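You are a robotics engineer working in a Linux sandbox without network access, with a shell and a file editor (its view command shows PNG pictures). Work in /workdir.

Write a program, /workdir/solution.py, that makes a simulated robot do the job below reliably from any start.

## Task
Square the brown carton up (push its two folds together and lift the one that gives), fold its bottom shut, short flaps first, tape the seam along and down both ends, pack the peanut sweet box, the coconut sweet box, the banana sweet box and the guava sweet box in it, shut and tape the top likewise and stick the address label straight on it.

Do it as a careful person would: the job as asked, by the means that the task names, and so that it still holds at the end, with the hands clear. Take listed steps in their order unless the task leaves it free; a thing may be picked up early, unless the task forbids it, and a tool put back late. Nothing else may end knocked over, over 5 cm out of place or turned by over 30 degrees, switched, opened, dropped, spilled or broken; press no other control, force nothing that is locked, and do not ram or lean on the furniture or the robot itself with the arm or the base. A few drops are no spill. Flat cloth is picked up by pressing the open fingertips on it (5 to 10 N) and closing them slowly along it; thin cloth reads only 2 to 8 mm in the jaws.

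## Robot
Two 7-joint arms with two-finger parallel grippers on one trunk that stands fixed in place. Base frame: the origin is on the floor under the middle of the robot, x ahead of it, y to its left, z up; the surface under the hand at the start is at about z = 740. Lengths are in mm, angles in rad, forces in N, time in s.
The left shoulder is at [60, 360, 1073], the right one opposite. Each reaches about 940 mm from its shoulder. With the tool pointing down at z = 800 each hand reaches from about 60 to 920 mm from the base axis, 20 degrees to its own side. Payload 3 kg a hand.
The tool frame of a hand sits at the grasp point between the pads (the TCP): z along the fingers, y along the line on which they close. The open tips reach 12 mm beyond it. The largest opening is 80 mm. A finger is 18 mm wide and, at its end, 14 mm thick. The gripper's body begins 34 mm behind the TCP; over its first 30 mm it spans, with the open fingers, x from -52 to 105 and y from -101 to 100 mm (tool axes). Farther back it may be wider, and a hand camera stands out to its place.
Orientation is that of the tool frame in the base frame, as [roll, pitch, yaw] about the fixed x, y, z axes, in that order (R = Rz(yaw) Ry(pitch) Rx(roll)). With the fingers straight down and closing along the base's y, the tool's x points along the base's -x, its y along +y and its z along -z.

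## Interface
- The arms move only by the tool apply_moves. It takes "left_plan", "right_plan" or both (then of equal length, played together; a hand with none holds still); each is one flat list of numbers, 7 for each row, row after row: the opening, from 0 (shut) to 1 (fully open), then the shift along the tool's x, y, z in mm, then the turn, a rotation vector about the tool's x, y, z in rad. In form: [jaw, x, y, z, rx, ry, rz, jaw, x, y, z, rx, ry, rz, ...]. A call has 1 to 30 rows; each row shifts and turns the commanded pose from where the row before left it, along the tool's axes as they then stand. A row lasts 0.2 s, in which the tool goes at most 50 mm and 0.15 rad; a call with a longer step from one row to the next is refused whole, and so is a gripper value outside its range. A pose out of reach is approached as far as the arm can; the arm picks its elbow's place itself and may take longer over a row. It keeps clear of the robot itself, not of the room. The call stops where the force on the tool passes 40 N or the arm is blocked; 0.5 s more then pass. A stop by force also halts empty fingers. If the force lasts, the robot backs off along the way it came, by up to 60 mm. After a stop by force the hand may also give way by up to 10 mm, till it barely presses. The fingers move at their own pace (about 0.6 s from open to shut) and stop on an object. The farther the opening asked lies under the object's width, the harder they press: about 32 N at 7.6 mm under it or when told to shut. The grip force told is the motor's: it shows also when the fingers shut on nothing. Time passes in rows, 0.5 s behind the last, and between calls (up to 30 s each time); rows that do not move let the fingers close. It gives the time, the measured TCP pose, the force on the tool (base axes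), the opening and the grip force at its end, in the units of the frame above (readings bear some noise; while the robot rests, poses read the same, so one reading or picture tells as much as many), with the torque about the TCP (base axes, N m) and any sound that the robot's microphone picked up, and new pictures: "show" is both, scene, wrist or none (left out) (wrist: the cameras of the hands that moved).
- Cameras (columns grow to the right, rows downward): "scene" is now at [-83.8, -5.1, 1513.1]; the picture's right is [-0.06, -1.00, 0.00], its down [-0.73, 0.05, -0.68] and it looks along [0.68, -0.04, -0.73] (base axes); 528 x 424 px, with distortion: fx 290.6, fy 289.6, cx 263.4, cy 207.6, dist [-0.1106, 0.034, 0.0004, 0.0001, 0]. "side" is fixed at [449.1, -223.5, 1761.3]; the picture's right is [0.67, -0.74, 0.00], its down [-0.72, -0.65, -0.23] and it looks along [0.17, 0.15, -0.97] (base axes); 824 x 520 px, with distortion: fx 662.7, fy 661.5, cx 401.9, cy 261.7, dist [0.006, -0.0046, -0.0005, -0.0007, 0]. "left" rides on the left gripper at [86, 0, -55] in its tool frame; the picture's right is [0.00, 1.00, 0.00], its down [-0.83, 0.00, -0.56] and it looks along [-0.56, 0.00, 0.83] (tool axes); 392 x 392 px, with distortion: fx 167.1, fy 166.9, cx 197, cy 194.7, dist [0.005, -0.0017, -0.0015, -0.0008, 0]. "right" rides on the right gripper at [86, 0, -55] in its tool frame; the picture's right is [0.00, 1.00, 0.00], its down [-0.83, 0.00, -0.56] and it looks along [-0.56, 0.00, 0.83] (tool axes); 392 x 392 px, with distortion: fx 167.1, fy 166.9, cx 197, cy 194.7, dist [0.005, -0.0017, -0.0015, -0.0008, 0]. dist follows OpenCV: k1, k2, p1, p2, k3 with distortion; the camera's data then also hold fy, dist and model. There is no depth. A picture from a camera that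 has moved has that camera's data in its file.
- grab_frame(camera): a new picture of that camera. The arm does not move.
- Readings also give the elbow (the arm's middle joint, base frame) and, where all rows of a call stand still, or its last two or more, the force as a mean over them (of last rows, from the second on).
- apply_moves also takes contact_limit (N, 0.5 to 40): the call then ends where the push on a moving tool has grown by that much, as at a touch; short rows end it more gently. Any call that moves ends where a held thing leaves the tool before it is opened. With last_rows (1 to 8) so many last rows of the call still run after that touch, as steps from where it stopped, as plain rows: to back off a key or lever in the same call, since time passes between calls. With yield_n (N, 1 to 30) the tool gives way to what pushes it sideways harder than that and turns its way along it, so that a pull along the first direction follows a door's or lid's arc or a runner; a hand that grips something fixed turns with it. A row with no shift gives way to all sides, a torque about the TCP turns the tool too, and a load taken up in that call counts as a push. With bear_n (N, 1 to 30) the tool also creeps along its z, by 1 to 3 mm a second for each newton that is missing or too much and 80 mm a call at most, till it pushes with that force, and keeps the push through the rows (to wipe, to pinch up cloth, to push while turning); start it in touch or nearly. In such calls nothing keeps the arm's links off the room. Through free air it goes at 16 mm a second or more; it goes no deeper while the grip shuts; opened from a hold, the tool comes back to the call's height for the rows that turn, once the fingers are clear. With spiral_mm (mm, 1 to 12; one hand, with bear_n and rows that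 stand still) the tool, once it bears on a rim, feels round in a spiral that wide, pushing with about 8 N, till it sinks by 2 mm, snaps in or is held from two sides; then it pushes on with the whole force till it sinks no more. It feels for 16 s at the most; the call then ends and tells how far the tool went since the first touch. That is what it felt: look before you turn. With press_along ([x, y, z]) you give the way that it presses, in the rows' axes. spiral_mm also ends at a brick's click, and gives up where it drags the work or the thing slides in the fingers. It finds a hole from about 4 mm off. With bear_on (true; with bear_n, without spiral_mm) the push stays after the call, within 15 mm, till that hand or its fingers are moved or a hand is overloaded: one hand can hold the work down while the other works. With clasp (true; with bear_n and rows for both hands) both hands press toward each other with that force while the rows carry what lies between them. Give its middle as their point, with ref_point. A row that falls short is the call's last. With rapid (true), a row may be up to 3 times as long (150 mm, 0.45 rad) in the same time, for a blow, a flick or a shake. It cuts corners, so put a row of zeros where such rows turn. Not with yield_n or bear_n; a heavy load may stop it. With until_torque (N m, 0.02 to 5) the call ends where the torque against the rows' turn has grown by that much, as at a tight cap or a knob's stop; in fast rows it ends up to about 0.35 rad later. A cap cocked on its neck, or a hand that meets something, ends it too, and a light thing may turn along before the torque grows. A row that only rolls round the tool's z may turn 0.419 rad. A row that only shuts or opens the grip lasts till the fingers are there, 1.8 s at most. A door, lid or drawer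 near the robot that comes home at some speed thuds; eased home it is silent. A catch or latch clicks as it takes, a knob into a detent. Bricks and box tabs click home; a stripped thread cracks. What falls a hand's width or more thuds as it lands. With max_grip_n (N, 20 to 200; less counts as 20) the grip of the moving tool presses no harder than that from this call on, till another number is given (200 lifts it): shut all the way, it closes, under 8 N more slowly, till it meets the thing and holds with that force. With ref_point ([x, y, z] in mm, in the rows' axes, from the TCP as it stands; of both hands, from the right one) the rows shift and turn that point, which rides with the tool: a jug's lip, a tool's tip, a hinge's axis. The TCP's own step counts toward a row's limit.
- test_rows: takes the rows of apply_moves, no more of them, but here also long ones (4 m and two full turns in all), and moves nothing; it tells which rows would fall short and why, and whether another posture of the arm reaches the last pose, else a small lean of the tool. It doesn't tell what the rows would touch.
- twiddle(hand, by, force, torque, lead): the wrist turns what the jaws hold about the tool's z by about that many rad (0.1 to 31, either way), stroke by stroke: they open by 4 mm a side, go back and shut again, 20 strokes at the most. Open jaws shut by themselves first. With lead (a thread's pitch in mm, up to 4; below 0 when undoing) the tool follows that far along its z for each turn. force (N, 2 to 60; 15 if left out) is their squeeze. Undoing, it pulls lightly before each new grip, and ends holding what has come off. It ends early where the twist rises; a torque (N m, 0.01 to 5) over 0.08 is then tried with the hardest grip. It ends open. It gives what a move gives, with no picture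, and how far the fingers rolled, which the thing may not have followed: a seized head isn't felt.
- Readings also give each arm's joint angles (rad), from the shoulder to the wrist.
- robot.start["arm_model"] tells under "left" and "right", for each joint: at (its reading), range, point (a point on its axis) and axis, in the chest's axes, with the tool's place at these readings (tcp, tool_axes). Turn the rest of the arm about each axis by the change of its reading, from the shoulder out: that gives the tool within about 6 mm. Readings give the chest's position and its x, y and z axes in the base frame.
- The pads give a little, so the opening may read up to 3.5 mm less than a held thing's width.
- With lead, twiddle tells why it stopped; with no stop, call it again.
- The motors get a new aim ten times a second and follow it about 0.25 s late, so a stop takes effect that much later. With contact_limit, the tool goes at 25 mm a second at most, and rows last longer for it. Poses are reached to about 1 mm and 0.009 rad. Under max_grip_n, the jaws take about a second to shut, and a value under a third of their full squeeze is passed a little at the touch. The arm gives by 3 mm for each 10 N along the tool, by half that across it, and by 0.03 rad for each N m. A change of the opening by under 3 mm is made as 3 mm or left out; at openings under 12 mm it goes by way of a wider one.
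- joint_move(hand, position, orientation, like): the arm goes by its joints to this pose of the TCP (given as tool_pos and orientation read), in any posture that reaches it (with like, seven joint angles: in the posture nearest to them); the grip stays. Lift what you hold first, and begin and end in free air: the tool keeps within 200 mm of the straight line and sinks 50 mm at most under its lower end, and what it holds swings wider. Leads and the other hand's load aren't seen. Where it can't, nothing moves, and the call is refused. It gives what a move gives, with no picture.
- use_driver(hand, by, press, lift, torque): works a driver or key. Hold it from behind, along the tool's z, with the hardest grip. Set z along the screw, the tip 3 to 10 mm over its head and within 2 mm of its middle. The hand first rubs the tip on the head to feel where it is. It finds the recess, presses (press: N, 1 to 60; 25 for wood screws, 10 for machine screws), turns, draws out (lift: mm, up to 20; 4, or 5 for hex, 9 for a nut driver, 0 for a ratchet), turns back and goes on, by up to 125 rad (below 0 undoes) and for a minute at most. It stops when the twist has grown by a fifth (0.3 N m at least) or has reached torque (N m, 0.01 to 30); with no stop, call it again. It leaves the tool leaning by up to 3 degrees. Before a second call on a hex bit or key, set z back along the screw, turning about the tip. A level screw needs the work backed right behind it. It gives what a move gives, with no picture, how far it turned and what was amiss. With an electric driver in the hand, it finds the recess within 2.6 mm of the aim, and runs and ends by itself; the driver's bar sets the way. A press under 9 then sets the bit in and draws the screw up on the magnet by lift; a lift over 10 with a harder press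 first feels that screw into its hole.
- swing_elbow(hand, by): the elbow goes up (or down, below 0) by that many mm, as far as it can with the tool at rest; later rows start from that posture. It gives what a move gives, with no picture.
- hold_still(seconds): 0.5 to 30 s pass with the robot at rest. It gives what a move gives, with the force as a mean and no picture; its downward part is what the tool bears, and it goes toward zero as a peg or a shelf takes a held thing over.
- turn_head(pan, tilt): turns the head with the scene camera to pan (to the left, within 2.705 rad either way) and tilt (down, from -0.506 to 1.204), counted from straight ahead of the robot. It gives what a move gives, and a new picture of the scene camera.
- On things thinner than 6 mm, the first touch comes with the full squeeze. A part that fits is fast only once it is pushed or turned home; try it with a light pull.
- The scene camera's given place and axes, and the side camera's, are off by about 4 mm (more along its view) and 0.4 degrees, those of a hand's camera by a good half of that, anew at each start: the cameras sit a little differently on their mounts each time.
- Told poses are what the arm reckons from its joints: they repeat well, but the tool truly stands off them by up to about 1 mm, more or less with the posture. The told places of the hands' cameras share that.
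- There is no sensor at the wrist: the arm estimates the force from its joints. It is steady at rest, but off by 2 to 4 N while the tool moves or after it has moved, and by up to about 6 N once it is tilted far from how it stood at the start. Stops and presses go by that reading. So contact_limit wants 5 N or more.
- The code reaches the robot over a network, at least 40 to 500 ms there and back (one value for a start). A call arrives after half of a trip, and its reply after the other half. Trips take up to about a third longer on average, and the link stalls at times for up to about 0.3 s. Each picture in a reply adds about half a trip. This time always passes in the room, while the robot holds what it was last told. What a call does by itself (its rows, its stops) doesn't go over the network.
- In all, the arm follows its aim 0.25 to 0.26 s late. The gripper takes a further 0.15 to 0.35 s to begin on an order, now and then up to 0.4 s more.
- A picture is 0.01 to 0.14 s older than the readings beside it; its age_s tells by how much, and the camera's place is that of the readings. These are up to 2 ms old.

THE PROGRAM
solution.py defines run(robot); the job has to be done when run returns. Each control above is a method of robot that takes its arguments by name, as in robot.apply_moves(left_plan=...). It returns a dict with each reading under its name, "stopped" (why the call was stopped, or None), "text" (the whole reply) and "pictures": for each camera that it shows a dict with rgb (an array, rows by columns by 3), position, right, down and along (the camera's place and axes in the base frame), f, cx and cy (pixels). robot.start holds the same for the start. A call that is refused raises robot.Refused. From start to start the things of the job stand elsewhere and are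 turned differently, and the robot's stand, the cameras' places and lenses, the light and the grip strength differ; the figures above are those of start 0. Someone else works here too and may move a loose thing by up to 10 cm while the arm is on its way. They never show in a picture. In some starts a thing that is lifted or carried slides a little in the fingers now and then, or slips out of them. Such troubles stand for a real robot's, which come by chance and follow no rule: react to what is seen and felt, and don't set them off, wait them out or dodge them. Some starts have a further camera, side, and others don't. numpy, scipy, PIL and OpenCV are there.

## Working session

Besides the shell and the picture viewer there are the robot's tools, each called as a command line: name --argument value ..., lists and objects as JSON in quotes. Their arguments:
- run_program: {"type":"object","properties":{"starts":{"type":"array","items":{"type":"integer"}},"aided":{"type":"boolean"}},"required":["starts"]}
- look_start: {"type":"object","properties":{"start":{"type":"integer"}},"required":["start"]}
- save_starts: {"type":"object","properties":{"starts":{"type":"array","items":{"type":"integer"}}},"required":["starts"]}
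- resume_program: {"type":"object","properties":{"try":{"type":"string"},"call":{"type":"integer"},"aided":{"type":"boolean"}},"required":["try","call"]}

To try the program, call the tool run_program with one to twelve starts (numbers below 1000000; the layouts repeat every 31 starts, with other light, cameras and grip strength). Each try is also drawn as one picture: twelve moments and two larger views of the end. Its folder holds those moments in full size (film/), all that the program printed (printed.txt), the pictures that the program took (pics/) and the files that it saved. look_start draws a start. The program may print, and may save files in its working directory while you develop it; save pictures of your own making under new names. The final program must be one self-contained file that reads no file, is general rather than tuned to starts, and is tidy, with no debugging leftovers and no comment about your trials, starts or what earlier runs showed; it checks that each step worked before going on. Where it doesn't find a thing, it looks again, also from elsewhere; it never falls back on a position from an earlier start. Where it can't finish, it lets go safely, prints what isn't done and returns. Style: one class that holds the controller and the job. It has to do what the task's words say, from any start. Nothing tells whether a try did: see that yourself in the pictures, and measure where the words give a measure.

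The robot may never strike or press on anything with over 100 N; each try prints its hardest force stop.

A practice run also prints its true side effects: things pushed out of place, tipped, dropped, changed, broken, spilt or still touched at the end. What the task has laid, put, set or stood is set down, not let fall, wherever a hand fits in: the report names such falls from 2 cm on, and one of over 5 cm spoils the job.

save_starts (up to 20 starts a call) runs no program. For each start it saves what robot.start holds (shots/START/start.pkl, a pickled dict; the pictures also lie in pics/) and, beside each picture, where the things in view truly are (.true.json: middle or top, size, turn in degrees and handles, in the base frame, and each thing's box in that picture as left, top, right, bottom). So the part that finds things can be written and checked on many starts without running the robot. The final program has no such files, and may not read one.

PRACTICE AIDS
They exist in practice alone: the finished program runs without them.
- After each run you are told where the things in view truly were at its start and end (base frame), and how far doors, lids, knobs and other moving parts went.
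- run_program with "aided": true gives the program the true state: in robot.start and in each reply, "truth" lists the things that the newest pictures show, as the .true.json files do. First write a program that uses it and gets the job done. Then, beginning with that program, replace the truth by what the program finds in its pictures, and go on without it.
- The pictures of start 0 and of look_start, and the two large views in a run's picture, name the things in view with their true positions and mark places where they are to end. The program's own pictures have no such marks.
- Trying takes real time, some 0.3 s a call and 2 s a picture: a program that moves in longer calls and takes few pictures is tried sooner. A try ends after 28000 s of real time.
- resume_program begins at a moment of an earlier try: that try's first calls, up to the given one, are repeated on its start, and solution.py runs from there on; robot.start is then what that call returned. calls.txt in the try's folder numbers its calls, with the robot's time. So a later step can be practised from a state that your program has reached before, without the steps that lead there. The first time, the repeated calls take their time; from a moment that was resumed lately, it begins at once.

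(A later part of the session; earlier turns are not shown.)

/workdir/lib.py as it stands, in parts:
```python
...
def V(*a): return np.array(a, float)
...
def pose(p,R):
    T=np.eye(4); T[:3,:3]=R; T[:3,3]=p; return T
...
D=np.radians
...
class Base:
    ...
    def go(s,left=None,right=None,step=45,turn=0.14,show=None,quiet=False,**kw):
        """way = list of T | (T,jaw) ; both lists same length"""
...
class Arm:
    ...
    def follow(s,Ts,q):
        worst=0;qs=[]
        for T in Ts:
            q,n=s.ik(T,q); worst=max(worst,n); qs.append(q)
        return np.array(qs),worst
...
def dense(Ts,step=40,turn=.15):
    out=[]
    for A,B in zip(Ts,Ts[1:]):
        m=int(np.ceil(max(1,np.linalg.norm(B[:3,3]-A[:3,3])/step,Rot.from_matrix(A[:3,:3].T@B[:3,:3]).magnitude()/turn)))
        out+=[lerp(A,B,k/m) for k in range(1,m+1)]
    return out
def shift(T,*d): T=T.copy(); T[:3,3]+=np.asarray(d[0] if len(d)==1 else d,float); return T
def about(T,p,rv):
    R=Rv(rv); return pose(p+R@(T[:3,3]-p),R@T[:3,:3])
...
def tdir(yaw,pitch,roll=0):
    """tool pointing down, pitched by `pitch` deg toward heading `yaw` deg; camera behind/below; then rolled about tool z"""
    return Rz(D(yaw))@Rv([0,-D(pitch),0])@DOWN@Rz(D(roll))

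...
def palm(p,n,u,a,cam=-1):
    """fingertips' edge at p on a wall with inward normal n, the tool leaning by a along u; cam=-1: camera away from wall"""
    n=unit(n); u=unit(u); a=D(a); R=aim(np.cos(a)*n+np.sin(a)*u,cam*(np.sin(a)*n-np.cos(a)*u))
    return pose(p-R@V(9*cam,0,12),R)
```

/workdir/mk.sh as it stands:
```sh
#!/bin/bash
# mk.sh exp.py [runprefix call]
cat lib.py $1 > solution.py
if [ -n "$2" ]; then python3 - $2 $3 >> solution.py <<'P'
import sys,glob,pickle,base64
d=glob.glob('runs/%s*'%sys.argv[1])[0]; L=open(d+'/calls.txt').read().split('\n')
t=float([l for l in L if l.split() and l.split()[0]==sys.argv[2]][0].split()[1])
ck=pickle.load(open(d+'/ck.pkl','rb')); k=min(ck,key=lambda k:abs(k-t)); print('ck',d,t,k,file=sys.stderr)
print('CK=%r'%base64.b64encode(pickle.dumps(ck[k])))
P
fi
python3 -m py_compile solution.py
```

```bash
cd /workdir
cat >> lib.py <<'E'

def rowsof(c,Ts,j=.5):
    flat=[]
    for T in Ts:
        d=np.linalg.inv(c)@T; flat+=[float(j),*map(float,d[:3,3]),*map(float,Rot.from_matrix(d[:3,:3]).as_rotvec())]; c=T
    return flat
E
cat > exp/e23.py <<'E'

def run(robot):
    s=Base(robot); sg={'left':1,'right':-1}
    s.go(left=pose([480,200,1020],tdir(-30,0)),right=pose([480,-400,1020],tdir(30,0)))
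    first=True; texts=[]
    for a in(40,50):
     for u in(10,25,40,55):
      line=''
      for cx,cy in((430,-230),(550,-230),(650,-230),(550,-330),(650,-130)):
        c=V(cx,cy,845)
        for h in H:
            G=palm(c+V(0,sg[h]*104,0),V(0,-sg[h],0),V(np.sin(D(u)),0,-np.cos(D(u))),a,-1)
            Ts=[shift(G,0,sg[h]*40,100),G]+[shift(about(G,c,[0,D(t),0]),0,0,np.interp(t,[0,15,45,70,90],[0,40,65,60,22])) for t in range(15,91,15)]
            o=robot.test_rows(**{h+'_plan':rowsof(s.cmd[h],Ts)})
            if first: print({k:v for k,v in o.items()}); first=False
            qs,w=s.arm[h].follow(dense([s.cmd[h]]+Ts),s.last[h+'_joint angles'])
            bad='short' in o['text'] and 'no row' not in o['text'].lower()
            line+=('.' if bad else '#')+('x' if w>.01 else 'o'); texts.append(f"{a} {u} {cx} {cy} {h} {o['text']}")
        line+=' '
      print(a,u,line)
    open('texts.txt','w').write('\n'.join(texts))
E
./mk.sh exp/e23.py 028 23
```

```text
ck runs/028_start22 61.0 60.9
```

resume_program --try "028_start22" --call 23

```text
start 22: the program ran to its end; ended at 72 s after 81 calls; force stops 0; side effects: none; picture: runs/029_start22/film.png
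truly, at the start (base frame, mm): brown carton middle [556.0, -105.0, 742.0], turned -90.0 degrees; peanut sweet box middle [448.0, 73.0, 759.0], turned -55.0 degrees; brown carton inside top [512.0, -105.0, 818.0], turned -90.0 degrees; coconut sweet box middle [478.0, 246.0, 757.0], turned -126.0 degrees; banana sweet box middle [556.0, 143.0, 755.0], turned -169.0 degrees; guava sweet box middle [770.0, 1.0, 758.0], turned 15.0 degrees; address label middle [713.0, 110.0, 815.0], turned -90.0 degrees; brown carton back top flap middle [644.0, -256.0, 751.0], turned to 0.0 degrees (shut 90.0, open 0.0); brown carton back wall middle [555.0, -255.0, 751.0], turned to 178.0 degrees (shut 90.0, open 0.0); label feeder middle [746.0, 110.0, 777.0], turned -90.0 degrees; brown carton back bottom flap middle [466.0, -255.0, 751.0], turned to 0.0 degrees (shut 90.0, open 0.0); brown carton front top flap middle [645.0, -106.0, 742.0], turned to 0.0 degrees (shut 90.0, open 0.0); brown carton left top flap middle [641.0, -76.0, 748.0], turned to 0.0 degrees (shut 90.0, open 0.0); brown carton left wall middle [556.0, -75.0, 748.0], turned to 2.0 degrees (shut 90.0, open 0.0); brown carton front bottom flap middle [467.0, -105.0, 742.0], turned to 0.0 degrees (shut 90.0, open 0.0); red tape gun middle [614.0, -566.0, 769.0], turned 10.0 degrees
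truly, at the end (base frame, mm): brown carton middle [554.0, -227.0, 742.0], turned -90.0 degrees; peanut sweet box middle [448.0, 73.0, 759.0], turned -55.0 degrees; coconut sweet box middle [478.0, 246.0, 757.0], turned -126.0 degrees; banana sweet box middle [556.0, 143.0, 755.0], turned -169.0 degrees; guava sweet box middle [770.0, 1.0, 758.0], turned 15.0 degrees; address label middle [713.0, 110.0, 815.0], turned -90.0 degrees; brown carton back bottom flap middle [465.0, -240.0, 895.0], turned to 0.0 degrees (shut 90.0, open 0.0); brown carton right bottom flap middle [469.0, -340.0, 818.0], turned to 0.0 degrees (shut 90.0, open 0.0); brown carton back wall middle [554.0, -241.0, 895.0], turned to 95.3 degrees (shut 90.0, open 0.0); brown carton right wall middle [554.0, -341.0, 818.0], turned to 84.7 degrees (shut 90.0, open 0.0); brown carton back top flap middle [643.0, -241.0, 895.0], turned to 0.0 degrees (shut 90.0, open 0.0); brown carton right top flap middle [638.0, -341.0, 818.0], turned to 0.0 degrees (shut 90.0, open 0.0); brown carton front bottom flap middle [465.0, -226.0, 742.0], turned to 0.3 degrees (shut 90.0, open 0.0); red tape gun middle [614.0, -566.0, 769.0], turned 10.0 degrees; brown carton left bottom flap middle [470.0, -127.0, 819.0], turned to -0.0 degrees (shut 90.0, open 0.0); brown carton left wall middle [555.0, -127.0, 819.0], turned to 84.7 degrees (shut 90.0, open 0.0)
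truly, parts that move: brown carton back top flap turns from 90 (shut) to 0 (open) degrees: 0 at the start, 0 to 0 on the way, 0 at the end; brown carton back wall turns from 90 (shut) to 0 (open) degrees: 178 at the start, 50.4 to 178 on the way, 95.3 at the end; brown carton back bottom flap turns from 90 (shut) to 0 (open) degrees: 0 at the start, 0 to 0 on the way, 0 at the end; brown carton front top flap turns from 90 (shut) to 0 (open) degrees: 0 at the start, 0 to 0 on the way, 0 at the end; brown carton left top flap turns from 90 (shut) to 0 (open) degrees: 0 at the start, 0 to 0 on the way, 0 at the end; brown carton left wall turns from 90 (shut) to 0 (open) degrees: 2 at the start, 2 to 129.6 on the way, 84.7 at the end; brown carton front bottom flap turns from 90 (shut) to 0 (open) degrees: 0 at the start, 0 to 0.3 on the way, 0.3 at the end; brown carton right wall turns from 90 (shut) to 0 (open) degrees: 129.6 at the start, 84.7 to 129.6 on the way, 84.7 at the end
  #1 t=63 l p=[ 480.2  200.2 1019.2] err=[ 0.2  0.2 -0.8] rot=0.3 F=[-0.6  0.2 -2.6] gap=60.1 g=0.0 q=[-0.61 -0.39  0.94  2.45  0.38  0.96 -0.45]
  #1 t=63 r p=[ 480.5 -399.8 1019. ] err=[ 0.5  0.2 -1. ] rot=0.2 F=[ 0.6  1.  -1.7] gap=80.0 g=0.1 q=[-0.09 -0.31 -0.    2.55 -0.    0.9  -0.62]
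{'stopped': None, 'text': 'every row is in reach', 'every row is in reach': '', 'pictures': {}}
40 10 #o#o #o#o #o#o #o#o #o#o 
40 25 #o#o #o#o #o#o #o#o #o#o 
40 40 #x#o #x#o #o#o #x#o #o#o 
40 55 .x#o #x#o #x#x .x#o #x#o 
50 10 #o#o #o#o .x.x #o#o .x#o 
50 25 #o#o #o#o .x#o #o#o #o#o 
50 40 #x#o #x#o #o#o #o#o #o#o 
50 55 .x#x .x#o #x#x #x#o #o#o
```

```bash
cd /workdir && ls && cat lib.py && cat mk.sh && cat dry.py
```

```text
__pycache__
dry.py
exp
lib.py
mk.sh
mont.py
pics
runs
shots
solution.py
start0
v
import numpy as np, cv2, pickle, sys, os, warnings
warnings.simplefilter('ignore')
from scipy.spatial.transform import Rotation as Rot

def V(*a): return np.array(a, float)
def unit(v): v=np.asarray(v,float); return v/np.linalg.norm(v)
def Rv(v): return Rot.from_rotvec(v).as_matrix()
def Rz(a): return Rv([0,0,a])
def pose(p,R):
    T=np.eye(4); T[:3,:3]=R; T[:3,3]=p; return T
def aim(z,x):
    z=unit(z); x=np.asarray(x,float); x=unit(x-z*(x@z)); return np.c_[x,np.cross(z,x),z]
DOWN=aim([0,0,-1],[-1,0,0])
D=np.radians
H=('left','right')

CK=None
class Base:
    def __init__(s,robot):
        s.r=robot; s.last=robot.start; s.cmd={}; s.jaw={}; s.truth={}; s.n=0; s.ck={}; s.mem={}
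        s.take(robot.start)
        s.arm={h:Arm(robot.start['arm_model'][h],robot.start) for h in H}
        for h in H:
            s.cmd[h]=s.meas(h); s.jaw[h]=1.0 if s.last[h+'_finger_gap']>78 else (0.0 if s.last[h+'_grip_force']>3 else s.last[h+'_finger_gap']/80)
        if CK:
            import base64; s.cmd,s.jaw,s.mem=pickle.loads(base64.b64decode(CK))
    def take(s,o):
        s.last={**s.last,**o}
        if s.cmd and '/runs/' in os.getcwd():
            s.ck[s.last['t']]=({h:s.meas(h) for h in H} if o.get('stopped') else dict(s.cmd),dict(s.jaw),{**s.mem,'q':{h:s.last[h+'_joint angles'] for h in H}})
            pickle.dump(s.ck,open('ck.pkl','wb'))
        t=o.get('truth')
        if t:
            for k in (t['things'] if isinstance(t,dict) else t): s.truth[k['name']]=k
        return o
    def meas(s,h): return pose(s.last[h+'_tool_pos'],Rot.from_euler('xyz',s.last[h+'_orientation']).as_matrix())
    def F(s,h): return np.array(s.last[h+'_contact_force'])
    def rows(s,h,way,step,turn):
        pass
    def go(s,left=None,right=None,step=45,turn=0.14,show=None,quiet=False,**kw):
        """way = list of T | (T,jaw) ; both lists same length"""
        ways={h:w for h,w in (('left',left),('right',right)) if w is not None}
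        for h in ways:
            if not isinstance(ways[h],list): ways[h]=[ways[h]]
        n=max(len(w) for w in ways.values())
        cur={h:s.cmd[h] for h in ways}; jaw=dict(s.jaw); seq={h:[] for h in ways}
        for i in range(n):
            tg={}
            for h,w in ways.items():
                e=w[min(i,len(w)-1)]
                if isinstance(e,tuple): e,jaw[h]=e
                tg[h]=cur[h] if e is None else e
            m=1
            for h in ways:
                m=max(m,np.linalg.norm(tg[h][:3,3]-cur[h][:3,3])/step,Rot.from_matrix(cur[h][:3,:3].T@tg[h][:3,:3]).magnitude()/turn)
            m=int(np.ceil(m-1e-6))
            for h in ways:
                rv=Rot.from_matrix(cur[h][:3,:3].T@tg[h][:3,:3]).as_rotvec()
                for k in range(1,m+1):
                    seq[h].append((pose(cur[h][:3,3]+(tg[h][:3,3]-cur[h][:3,3])*k/m,cur[h][:3,:3]@Rv(rv*k/m)),jaw[h]))
                cur[h]=tg[h]
        N=len(next(iter(seq.values())))
        for h in ways:
            qs,w=s.arm[h].follow([T for T,_ in seq[h]],s.last[h+'_joint angles'])
            low=min(s.arm[h].lowest(q) for q in qs)
            if low<750: print('   ARM LOW',h,low); raise SystemExit
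            if w>0.01:
                print('   UNREACHABLE',h,round(w,3),qs[-1]); raise SystemExit
        for a in range(0,N,30):
            plans={}
            for h in ways:
                flat=[];c=s.cmd[h]
                for T,j in seq[h][a:a+30]:
                    d=np.linalg.inv(c)@T
                    flat+=[float(j),*map(float,d[:3,3]),*map(float,Rot.from_matrix(d[:3,:3]).as_rotvec())]; c=T
                plans[h+'_plan']=flat; s.cmd[h]=c; s.jaw[h]=j
            if show and a+30>=N: plans['show']=show
            o=s.take(s.r.apply_moves(**plans,**kw)); s.n+=1
            for k in o:
                if 'reach' in k or 'sound' in k or 'heard' in k: print('   NOTE',k,o[k])
            if o['stopped']:
                print('   STOPPED',o['stopped'])
                for h in ways: s.cmd[h]=s.meas(h)
                break
        if not quiet: s.tell(ways)
        return o
    def tell(s,hs=H,tag=''):
        for h in hs:
            m=s.meas(h); e=m[:3,3]-s.cmd[h][:3,3]
            print(f"  {tag}#{s.n} t={s.last['t']:.0f} {h[0]} p={np.round(m[:3,3],1)} err={np.round(e,1)} rot={np.degrees(Rot.from_matrix(m[:3,:3].T@s.cmd[h][:3,:3]).magnitude()):.1f} F={s.F(h)} gap={s.last[h+'_finger_gap']} g={s.last[h+'_grip_force']} q={np.round(s.last[h+'_joint angles'],2)}")
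    def grab(s,cam):
        o=s.take(s.r.grab_frame(camera=cam)); s.n+=1; return o['pictures'][cam]
    def grip(s,**j):
        n=j.pop('n',4); kw={k:j.pop(k) for k in list(j) if k not in H}
        return s.go(**{h:[(None,v)]*n for h,v in j.items()},**kw)
    def lookpose(s,target,along,dist,up):
        """tool pose whose camera looks along `along` at target from dist; up = rough tool x direction"""
        C=aim(along,up)
        ct=aim([-0.563,0,0.826],[1,0,0])
        R=C@ct.T
        return pose(np.asarray(target,float)-unit(along)*dist-R@V(86,0,-55),R)
    def carton(s,tag=''):
        for n,t in s.truth.items():
            if n.startswith('brown carton'):
                print('   ',tag,n[13:],{k:v for k,v in t.items() if k in('centre','top','yaw','tilt','now','pivot','axis')})
np.set_printoptions(suppress=True,precision=3,linewidth=200)

class Arm:
    def __init__(s,m,o):
        s.q0=np.array(m['at']); s.lo,s.hi=np.array(m['range']).T
        C=np.array(o['chest axes']).T; c=np.array(o['chest position'])
        s.P=np.array(m['point'])@C.T+c; s.A=np.array([unit(a) for a in m['axis']])@C.T
        U,_,W=np.linalg.svd(C@np.array(m['tool_axes']).T)
        s.T=pose(C@m['tcp']+c,U@W)
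        s.K=[np.array([[0,-a[2],a[1]],[a[2],0,-a[0]],[-a[1],a[0],0]]) for a in s.A]; s.K2=[k@k for k in s.K]
    def fk(s,q):
        R=np.eye(3);t=np.zeros(3);P=np.zeros((7,3));A=np.zeros((7,3))
        for i in range(7):
            P[i]=R@s.P[i]+t;A[i]=R@s.A[i];d=q[i]-s.q0[i]
            R=R@(np.eye(3)+np.sin(d)*s.K[i]+(1-np.cos(d))*s.K2[i]); t=P[i]-R@s.P[i]
        return pose(t,R)@s.T,P,A
    def ik(s,T,q,it=40):
        q=np.array(q,float); mid=(s.lo+s.hi)/2; half=(s.hi-s.lo)/2
        for k in range(it):
            F,P,A=s.fk(q)
            e=np.r_[(T[:3,3]-F[:3,3])/300,cv2.Rodrigues(T[:3,:3]@F[:3,:3].T)[0].ravel()]
            n=np.linalg.norm(e)
            if n<5e-4 and k>1: break
            J=np.r_[np.cross(A,F[:3,3]-P).T/300,A.T]
            Ji=J.T@np.linalg.inv(J@J.T+1e-3*np.eye(6))
            u=(q-mid)/half; g=-0.1*u**9
            q=np.clip(q+Ji@(e*min(1,0.3/max(n,1e-9)))+(np.eye(7)-Ji@J)@g*(k<8),s.lo+.02,s.hi-.02)
        return q,n
    def balls(s,q):
        F,P,A=s.fk(q); z=F[:3,2]; w=P[5]; t=F[:3,3]
        return np.array([[*P[3],75],[*(P[3]+w)/2,70],[*w,60],[*(w+60*A[5]),50],[*(w-60*A[5]),50],[*(t-207*z),52],[*(t-250*z),50],[*(t-150*z),47]])
    def lowest(s,q):
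        b=s.balls(q); return (b[:,2]-b[:,3]).min()
    def follow(s,Ts,q):
        worst=0;qs=[]
        for T in Ts:
            q,n=s.ik(T,q); worst=max(worst,n); qs.append(q)
        return np.array(qs),worst
def lerp(A,B,u):
    return pose(A[:3,3]+(B[:3,3]-A[:3,3])*u,A[:3,:3]@Rv(u*Rot.from_matrix(A[:3,:3].T@B[:3,:3]).as_rotvec()))
def dense(Ts,step=40,turn=.15):
    out=[]
    for A,B in zip(Ts,Ts[1:]):
        m=int(np.ceil(max(1,np.linalg.norm(B[:3,3]-A[:3,3])/step,Rot.from_matrix(A[:3,:3].T@B[:3,:3]).magnitude()/turn)))
        out+=[lerp(A,B,k/m) for k in range(1,m+1)]
    return out
def shift(T,*d): T=T.copy(); T[:3,3]+=np.asarray(d[0] if len(d)==1 else d,float); return T
def about(T,p,rv):
    R=Rv(rv); return pose(p+R@(T[:3,3]-p),R@T[:3,:3])
def camR(c): return np.array([c['right'],c['down'],c['along']],float)
def proj(c,P):
    P=np.asarray(P,float); X=(P-c['position'])@camR(c).T; z=np.maximum(X[...,2],1e-3); x=X[...,0]/z;y=X[...,1]/z
    k1,k2,p1,p2,k3=c['dist']; r=np.minimum(x*x+y*y,4); g=1+k1*r+k2*r*r+k3*r**3
    return np.stack([c['f']*(x*g+2*p1*x*y+p2*(r+2*x*x))+c['cx'],c['fy']*(y*g+p1*(r+2*y*y)+2*p2*x*y)+c['cy']],-1)
def ray(c,uv):
    K=np.array([[c['f'],0,c['cx']],[0,c['fy'],c['cy']],[0,0,1.]])
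    uv=np.asarray(uv,float); n=cv2.undistortPoints(uv.reshape(-1,1,2),K,np.array(c['dist'],float))[:,0]
    return (np.c_[n,np.ones(len(n))]@camR(c)).reshape(uv.shape[:-1]+(3,))
def onz(c,uv,z):
    d=ray(c,uv); return c['position']+d*((z-c['position'][2])/d[...,2])[...,None]
def ortho(c,o,ex,ey,n,m,res=1.):
    u,v=np.meshgrid((np.arange(n)-n/2)*res,(np.arange(m)-m/2)*res)
    p=proj(c,np.asarray(o,float)+u[...,None]*np.asarray(ex,float)+v[...,None]*np.asarray(ey,float)).astype(np.float32)
    return cv2.remap(c['rgb'],p[...,0],p[...,1],cv2.INTER_CUBIC)
def loadpic(f):
    import json
    c=json.load(open(f[:-4]+'.json')); c['rgb']=cv2.imread(f)[...,::-1].copy(); c['position']=np.array(c['position']); return c
def tdir(yaw,pitch,roll=0):
    """tool pointing down, pitched by `pitch` deg toward heading `yaw` deg; camera behind/below; then rolled about tool z"""
    return Rz(D(yaw))@Rv([0,-D(pitch),0])@DOWN@Rz(D(roll))

HANDPTS=np.array([[x,y,z] for x in(-20,20) for y in(-102,-50,0,50,102) for z in(-35,-105)]+[[x,y,z] for x in(-53,76,105) for y in(-16,16) for z in(-47,-84)]+[[x,y,12] for x in(-9,9) for y in(-54,54)]+[[47*np.cos(a),47*np.sin(a),z] for a in np.arange(0,6.2,.8) for z in(-115,-180,-250)],float)
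def handpts(T): return HANDPTS@T[:3,:3].T+T[:3,3]

def state(s,tag='',cam='side'):
    s.truth={}; s.grab(cam); t=s.truth; c=t.get('brown carton',{})
    sh=lambda n:''.join(w[0] if w not in('back','bottom') else {'back':'k','bottom':'B'}[w] for w in n.split()[2:])
    i=t.get('brown carton inside',{})
    print(' ==',tag,c.get('centre'),c.get('yaw'),c.get('tilt'),'in',i.get('top'),' '.join(f"{sh(n)}={v['now']:.1f}" for n,v in sorted(t.items()) if 'now' in v))
def brief(s,cam='side'):
    s.truth={}; s.grab(cam); t=s.truth; c=t.get('brown carton',{})
    w=[v['now'] if 'back' not in n else 180-v['now'] for n,v in t.items() if n.endswith('wall')]
    return f"th={np.mean(w):.1f} tilt={c.get('tilt')} Fl={s.F('left')} Fr={s.F('right')}",np.mean(w)

def gunpose(p,down,travel):
    """gun frame with the roller centre at p"""
    x=unit(down); y=-np.asarray(travel,float); y=unit(y-x*(y@x)); R=np.c_[x,y,np.cross(x,y)]
    return pose(np.asarray(p,float)-R@V(141.4,-49.6,0),R)
def guntruth(s,cam='side'):
    s.truth={}; s.grab(cam); t=s.truth.get('red tape gun',{}); return {k:t.get(k) for k in('centre','yaw','tilt','handles')},[n for n in s.truth if 'tape' in n]

def fit_truth(s,cams=('side',),tag=''):
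    """box frame K: centre of tube, x = left->right wall, z = bottom->top ; theta"""
    if hasattr(type(s.r),'put') and 'K' in s.mem: return s.mem['K'],s.mem['th']
    s.truth={}
    for c in cams: s.grab(c)
    t={n[13:]:v for n,v in s.truth.items() if n.startswith('brown carton')}
    w=[v['now'] if 'back' not in n else 180-v['now'] for n,v in t.items() if n.endswith('wall')]
    th=D(np.mean(w)) if w else D(90); e=V(np.cos(th),0,np.sin(th)); n=V(-np.sin(th),0,np.cos(th))
    mid={'front':V(0,0,-1.75),'back':150*e+V(0,0,1.75),'left':V(-105,0,0)+75*e+1.75*n,'right':V(105,0,0)+75*e-1.75*n}
    A=[];B=[]
    for k,v in t.items():
        p=k.split()
        if k=='': A.append(mid['front']);B.append(v['centre'])
        elif p[-1]=='wall': A.append(mid[p[0]]);B.append(v['centre'])
        elif p[-1]=='flap': A.append(mid[p[0]]+V(0,(51 if p[0] in('front','back') else 47)*(1 if p[1]=='top' else -1),0));B.append(v['pivot'])
    A=np.array(A)-75*e;B=np.array(B,float)
    R=Rot.align_vectors(B-B.mean(0),A-A.mean(0))[0].as_matrix(); c=B.mean(0)-R@A.mean(0)
    K=pose(c,np.c_[R[:,0],-R[:,2],R[:,1]])
    sh=lambda n:''.join(w[0] if w not in('back','bottom') else {'back':'k','bottom':'B'}[w] for w in n.split()[:2])
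    print(f" == {tag} c={np.round(c)} x={np.round(K[:3,0],2)} z={np.round(K[:3,2],2)} th={np.degrees(th):.1f}",' '.join(f"{sh(n)}={v['now']:.0f}" for n,v in sorted(t.items()) if n.endswith('flap')),'Fl',s.F('left'),'Fr',s.F('right'))
    s.mem['K']=K; s.mem['th']=np.degrees(th); s.take({})
    return K,np.degrees(th)

def palm(p,n,u,a,cam=-1):
    """fingertips' edge at p on a wall with inward normal n, the tool leaning by a along u; cam=-1: camera away from wall"""
    n=unit(n); u=unit(u); a=D(a); R=aim(np.cos(a)*n+np.sin(a)*u,cam*(np.sin(a)*n-np.cos(a)*u))
    return pose(p-R@V(9*cam,0,12),R)

def rowsof(c,Ts,j=.5):
    flat=[]
    for T in Ts:
        d=np.linalg.inv(c)@T; flat+=[float(j),*map(float,d[:3,3]),*map(float,Rot.from_matrix(d[:3,:3]).as_rotvec())]; c=T
    return flat
#!/bin/bash
# mk.sh exp.py [runprefix call]
cat lib.py $1 > solution.py
if [ -n "$2" ]; then python3 - $2 $3 >> solution.py <<'P'
import sys,glob,pickle,base64
d=glob.glob('runs/%s*'%sys.argv[1])[0]; L=open(d+'/calls.txt').read().split('\n')
t=float([l for l in L if l.split() and l.split()[0]==sys.argv[2]][0].split()[1])
ck=pickle.load(open(d+'/ck.pkl','rb')); k=min(ck,key=lambda k:abs(k-t)); print('ck',d,t,k,file=sys.stderr)
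print('CK=%r'%base64.b64encode(pickle.dumps(ck[k])))
P
fi
python3 -m py_compile solution.py
import pickle,sys,numpy as np,json,glob
from lib import *
class Dry:
    class Refused(Exception): pass
    def __init__(s,n):
        s.start=pickle.load(open(f'shots/{n}/start.pkl','rb')); T={}
        for f in glob.glob(f'shots/{n}/pics/*.true.json'):
            for t in json.load(open(f))['things']: T[t['name']]=t
        s.start['truth']=list(T.values()); s.o=dict(s.start)
        s.arm={h:Arm(s.start['arm_model'][h],s.start) for h in H}
        s.T={h:pose(s.o[h+'_tool_pos'],Rot.from_euler('xyz',s.o[h+'_orientation']).as_matrix()) for h in H}
    def put(s,h):
        s.o[h+'_tool_pos']=s.T[h][:3,3].tolist(); s.o[h+'_orientation']=Rot.from_matrix(s.T[h][:3,:3]).as_euler('xyz').tolist()
    def apply_moves(s,**k):
        for h in H:
            if h+'_plan' in k:
                for r in np.reshape(k[h+'_plan'],(-1,7)):
                    s.T[h]=s.T[h]@pose(r[1:4],Rv(r[4:])); s.o[h+'_joint angles']=s.arm[h].ik(s.T[h],s.o[h+'_joint angles'])[0]
                s.put(h)
        return dict(s.o)
    def joint_move(s,hand,position,orientation,like=None):
        s.T[hand]=pose(position,Rot.from_euler('xyz',orientation).as_matrix())
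        q,n=s.arm[hand].ik(s.T[hand],like if like is not None else s.o[hand+'_joint angles'],200); s.o[hand+'_joint angles']=q; s.put(hand); return dict(s.o)
    def __getattr__(s,n): return lambda **k: dict(s.o)
if __name__=='__main__':
    import solution,base64; d=Dry(int(sys.argv[1]))
    if solution.CK:
        cmd,jaw,mem=pickle.loads(base64.b64decode(solution.CK))
        for h in H:
            d.o[h+'_joint angles']=mem['q'][h] if 'q' in mem else d.arm[h].follow(dense([d.T[h],cmd[h]]),d.o[h+'_joint angles'])[0][-1]
            d.T[h]=cmd[h]; d.put(h)
        am=d.start['arm_model']; d.start=dict(d.o)
    solution.run(d)
```

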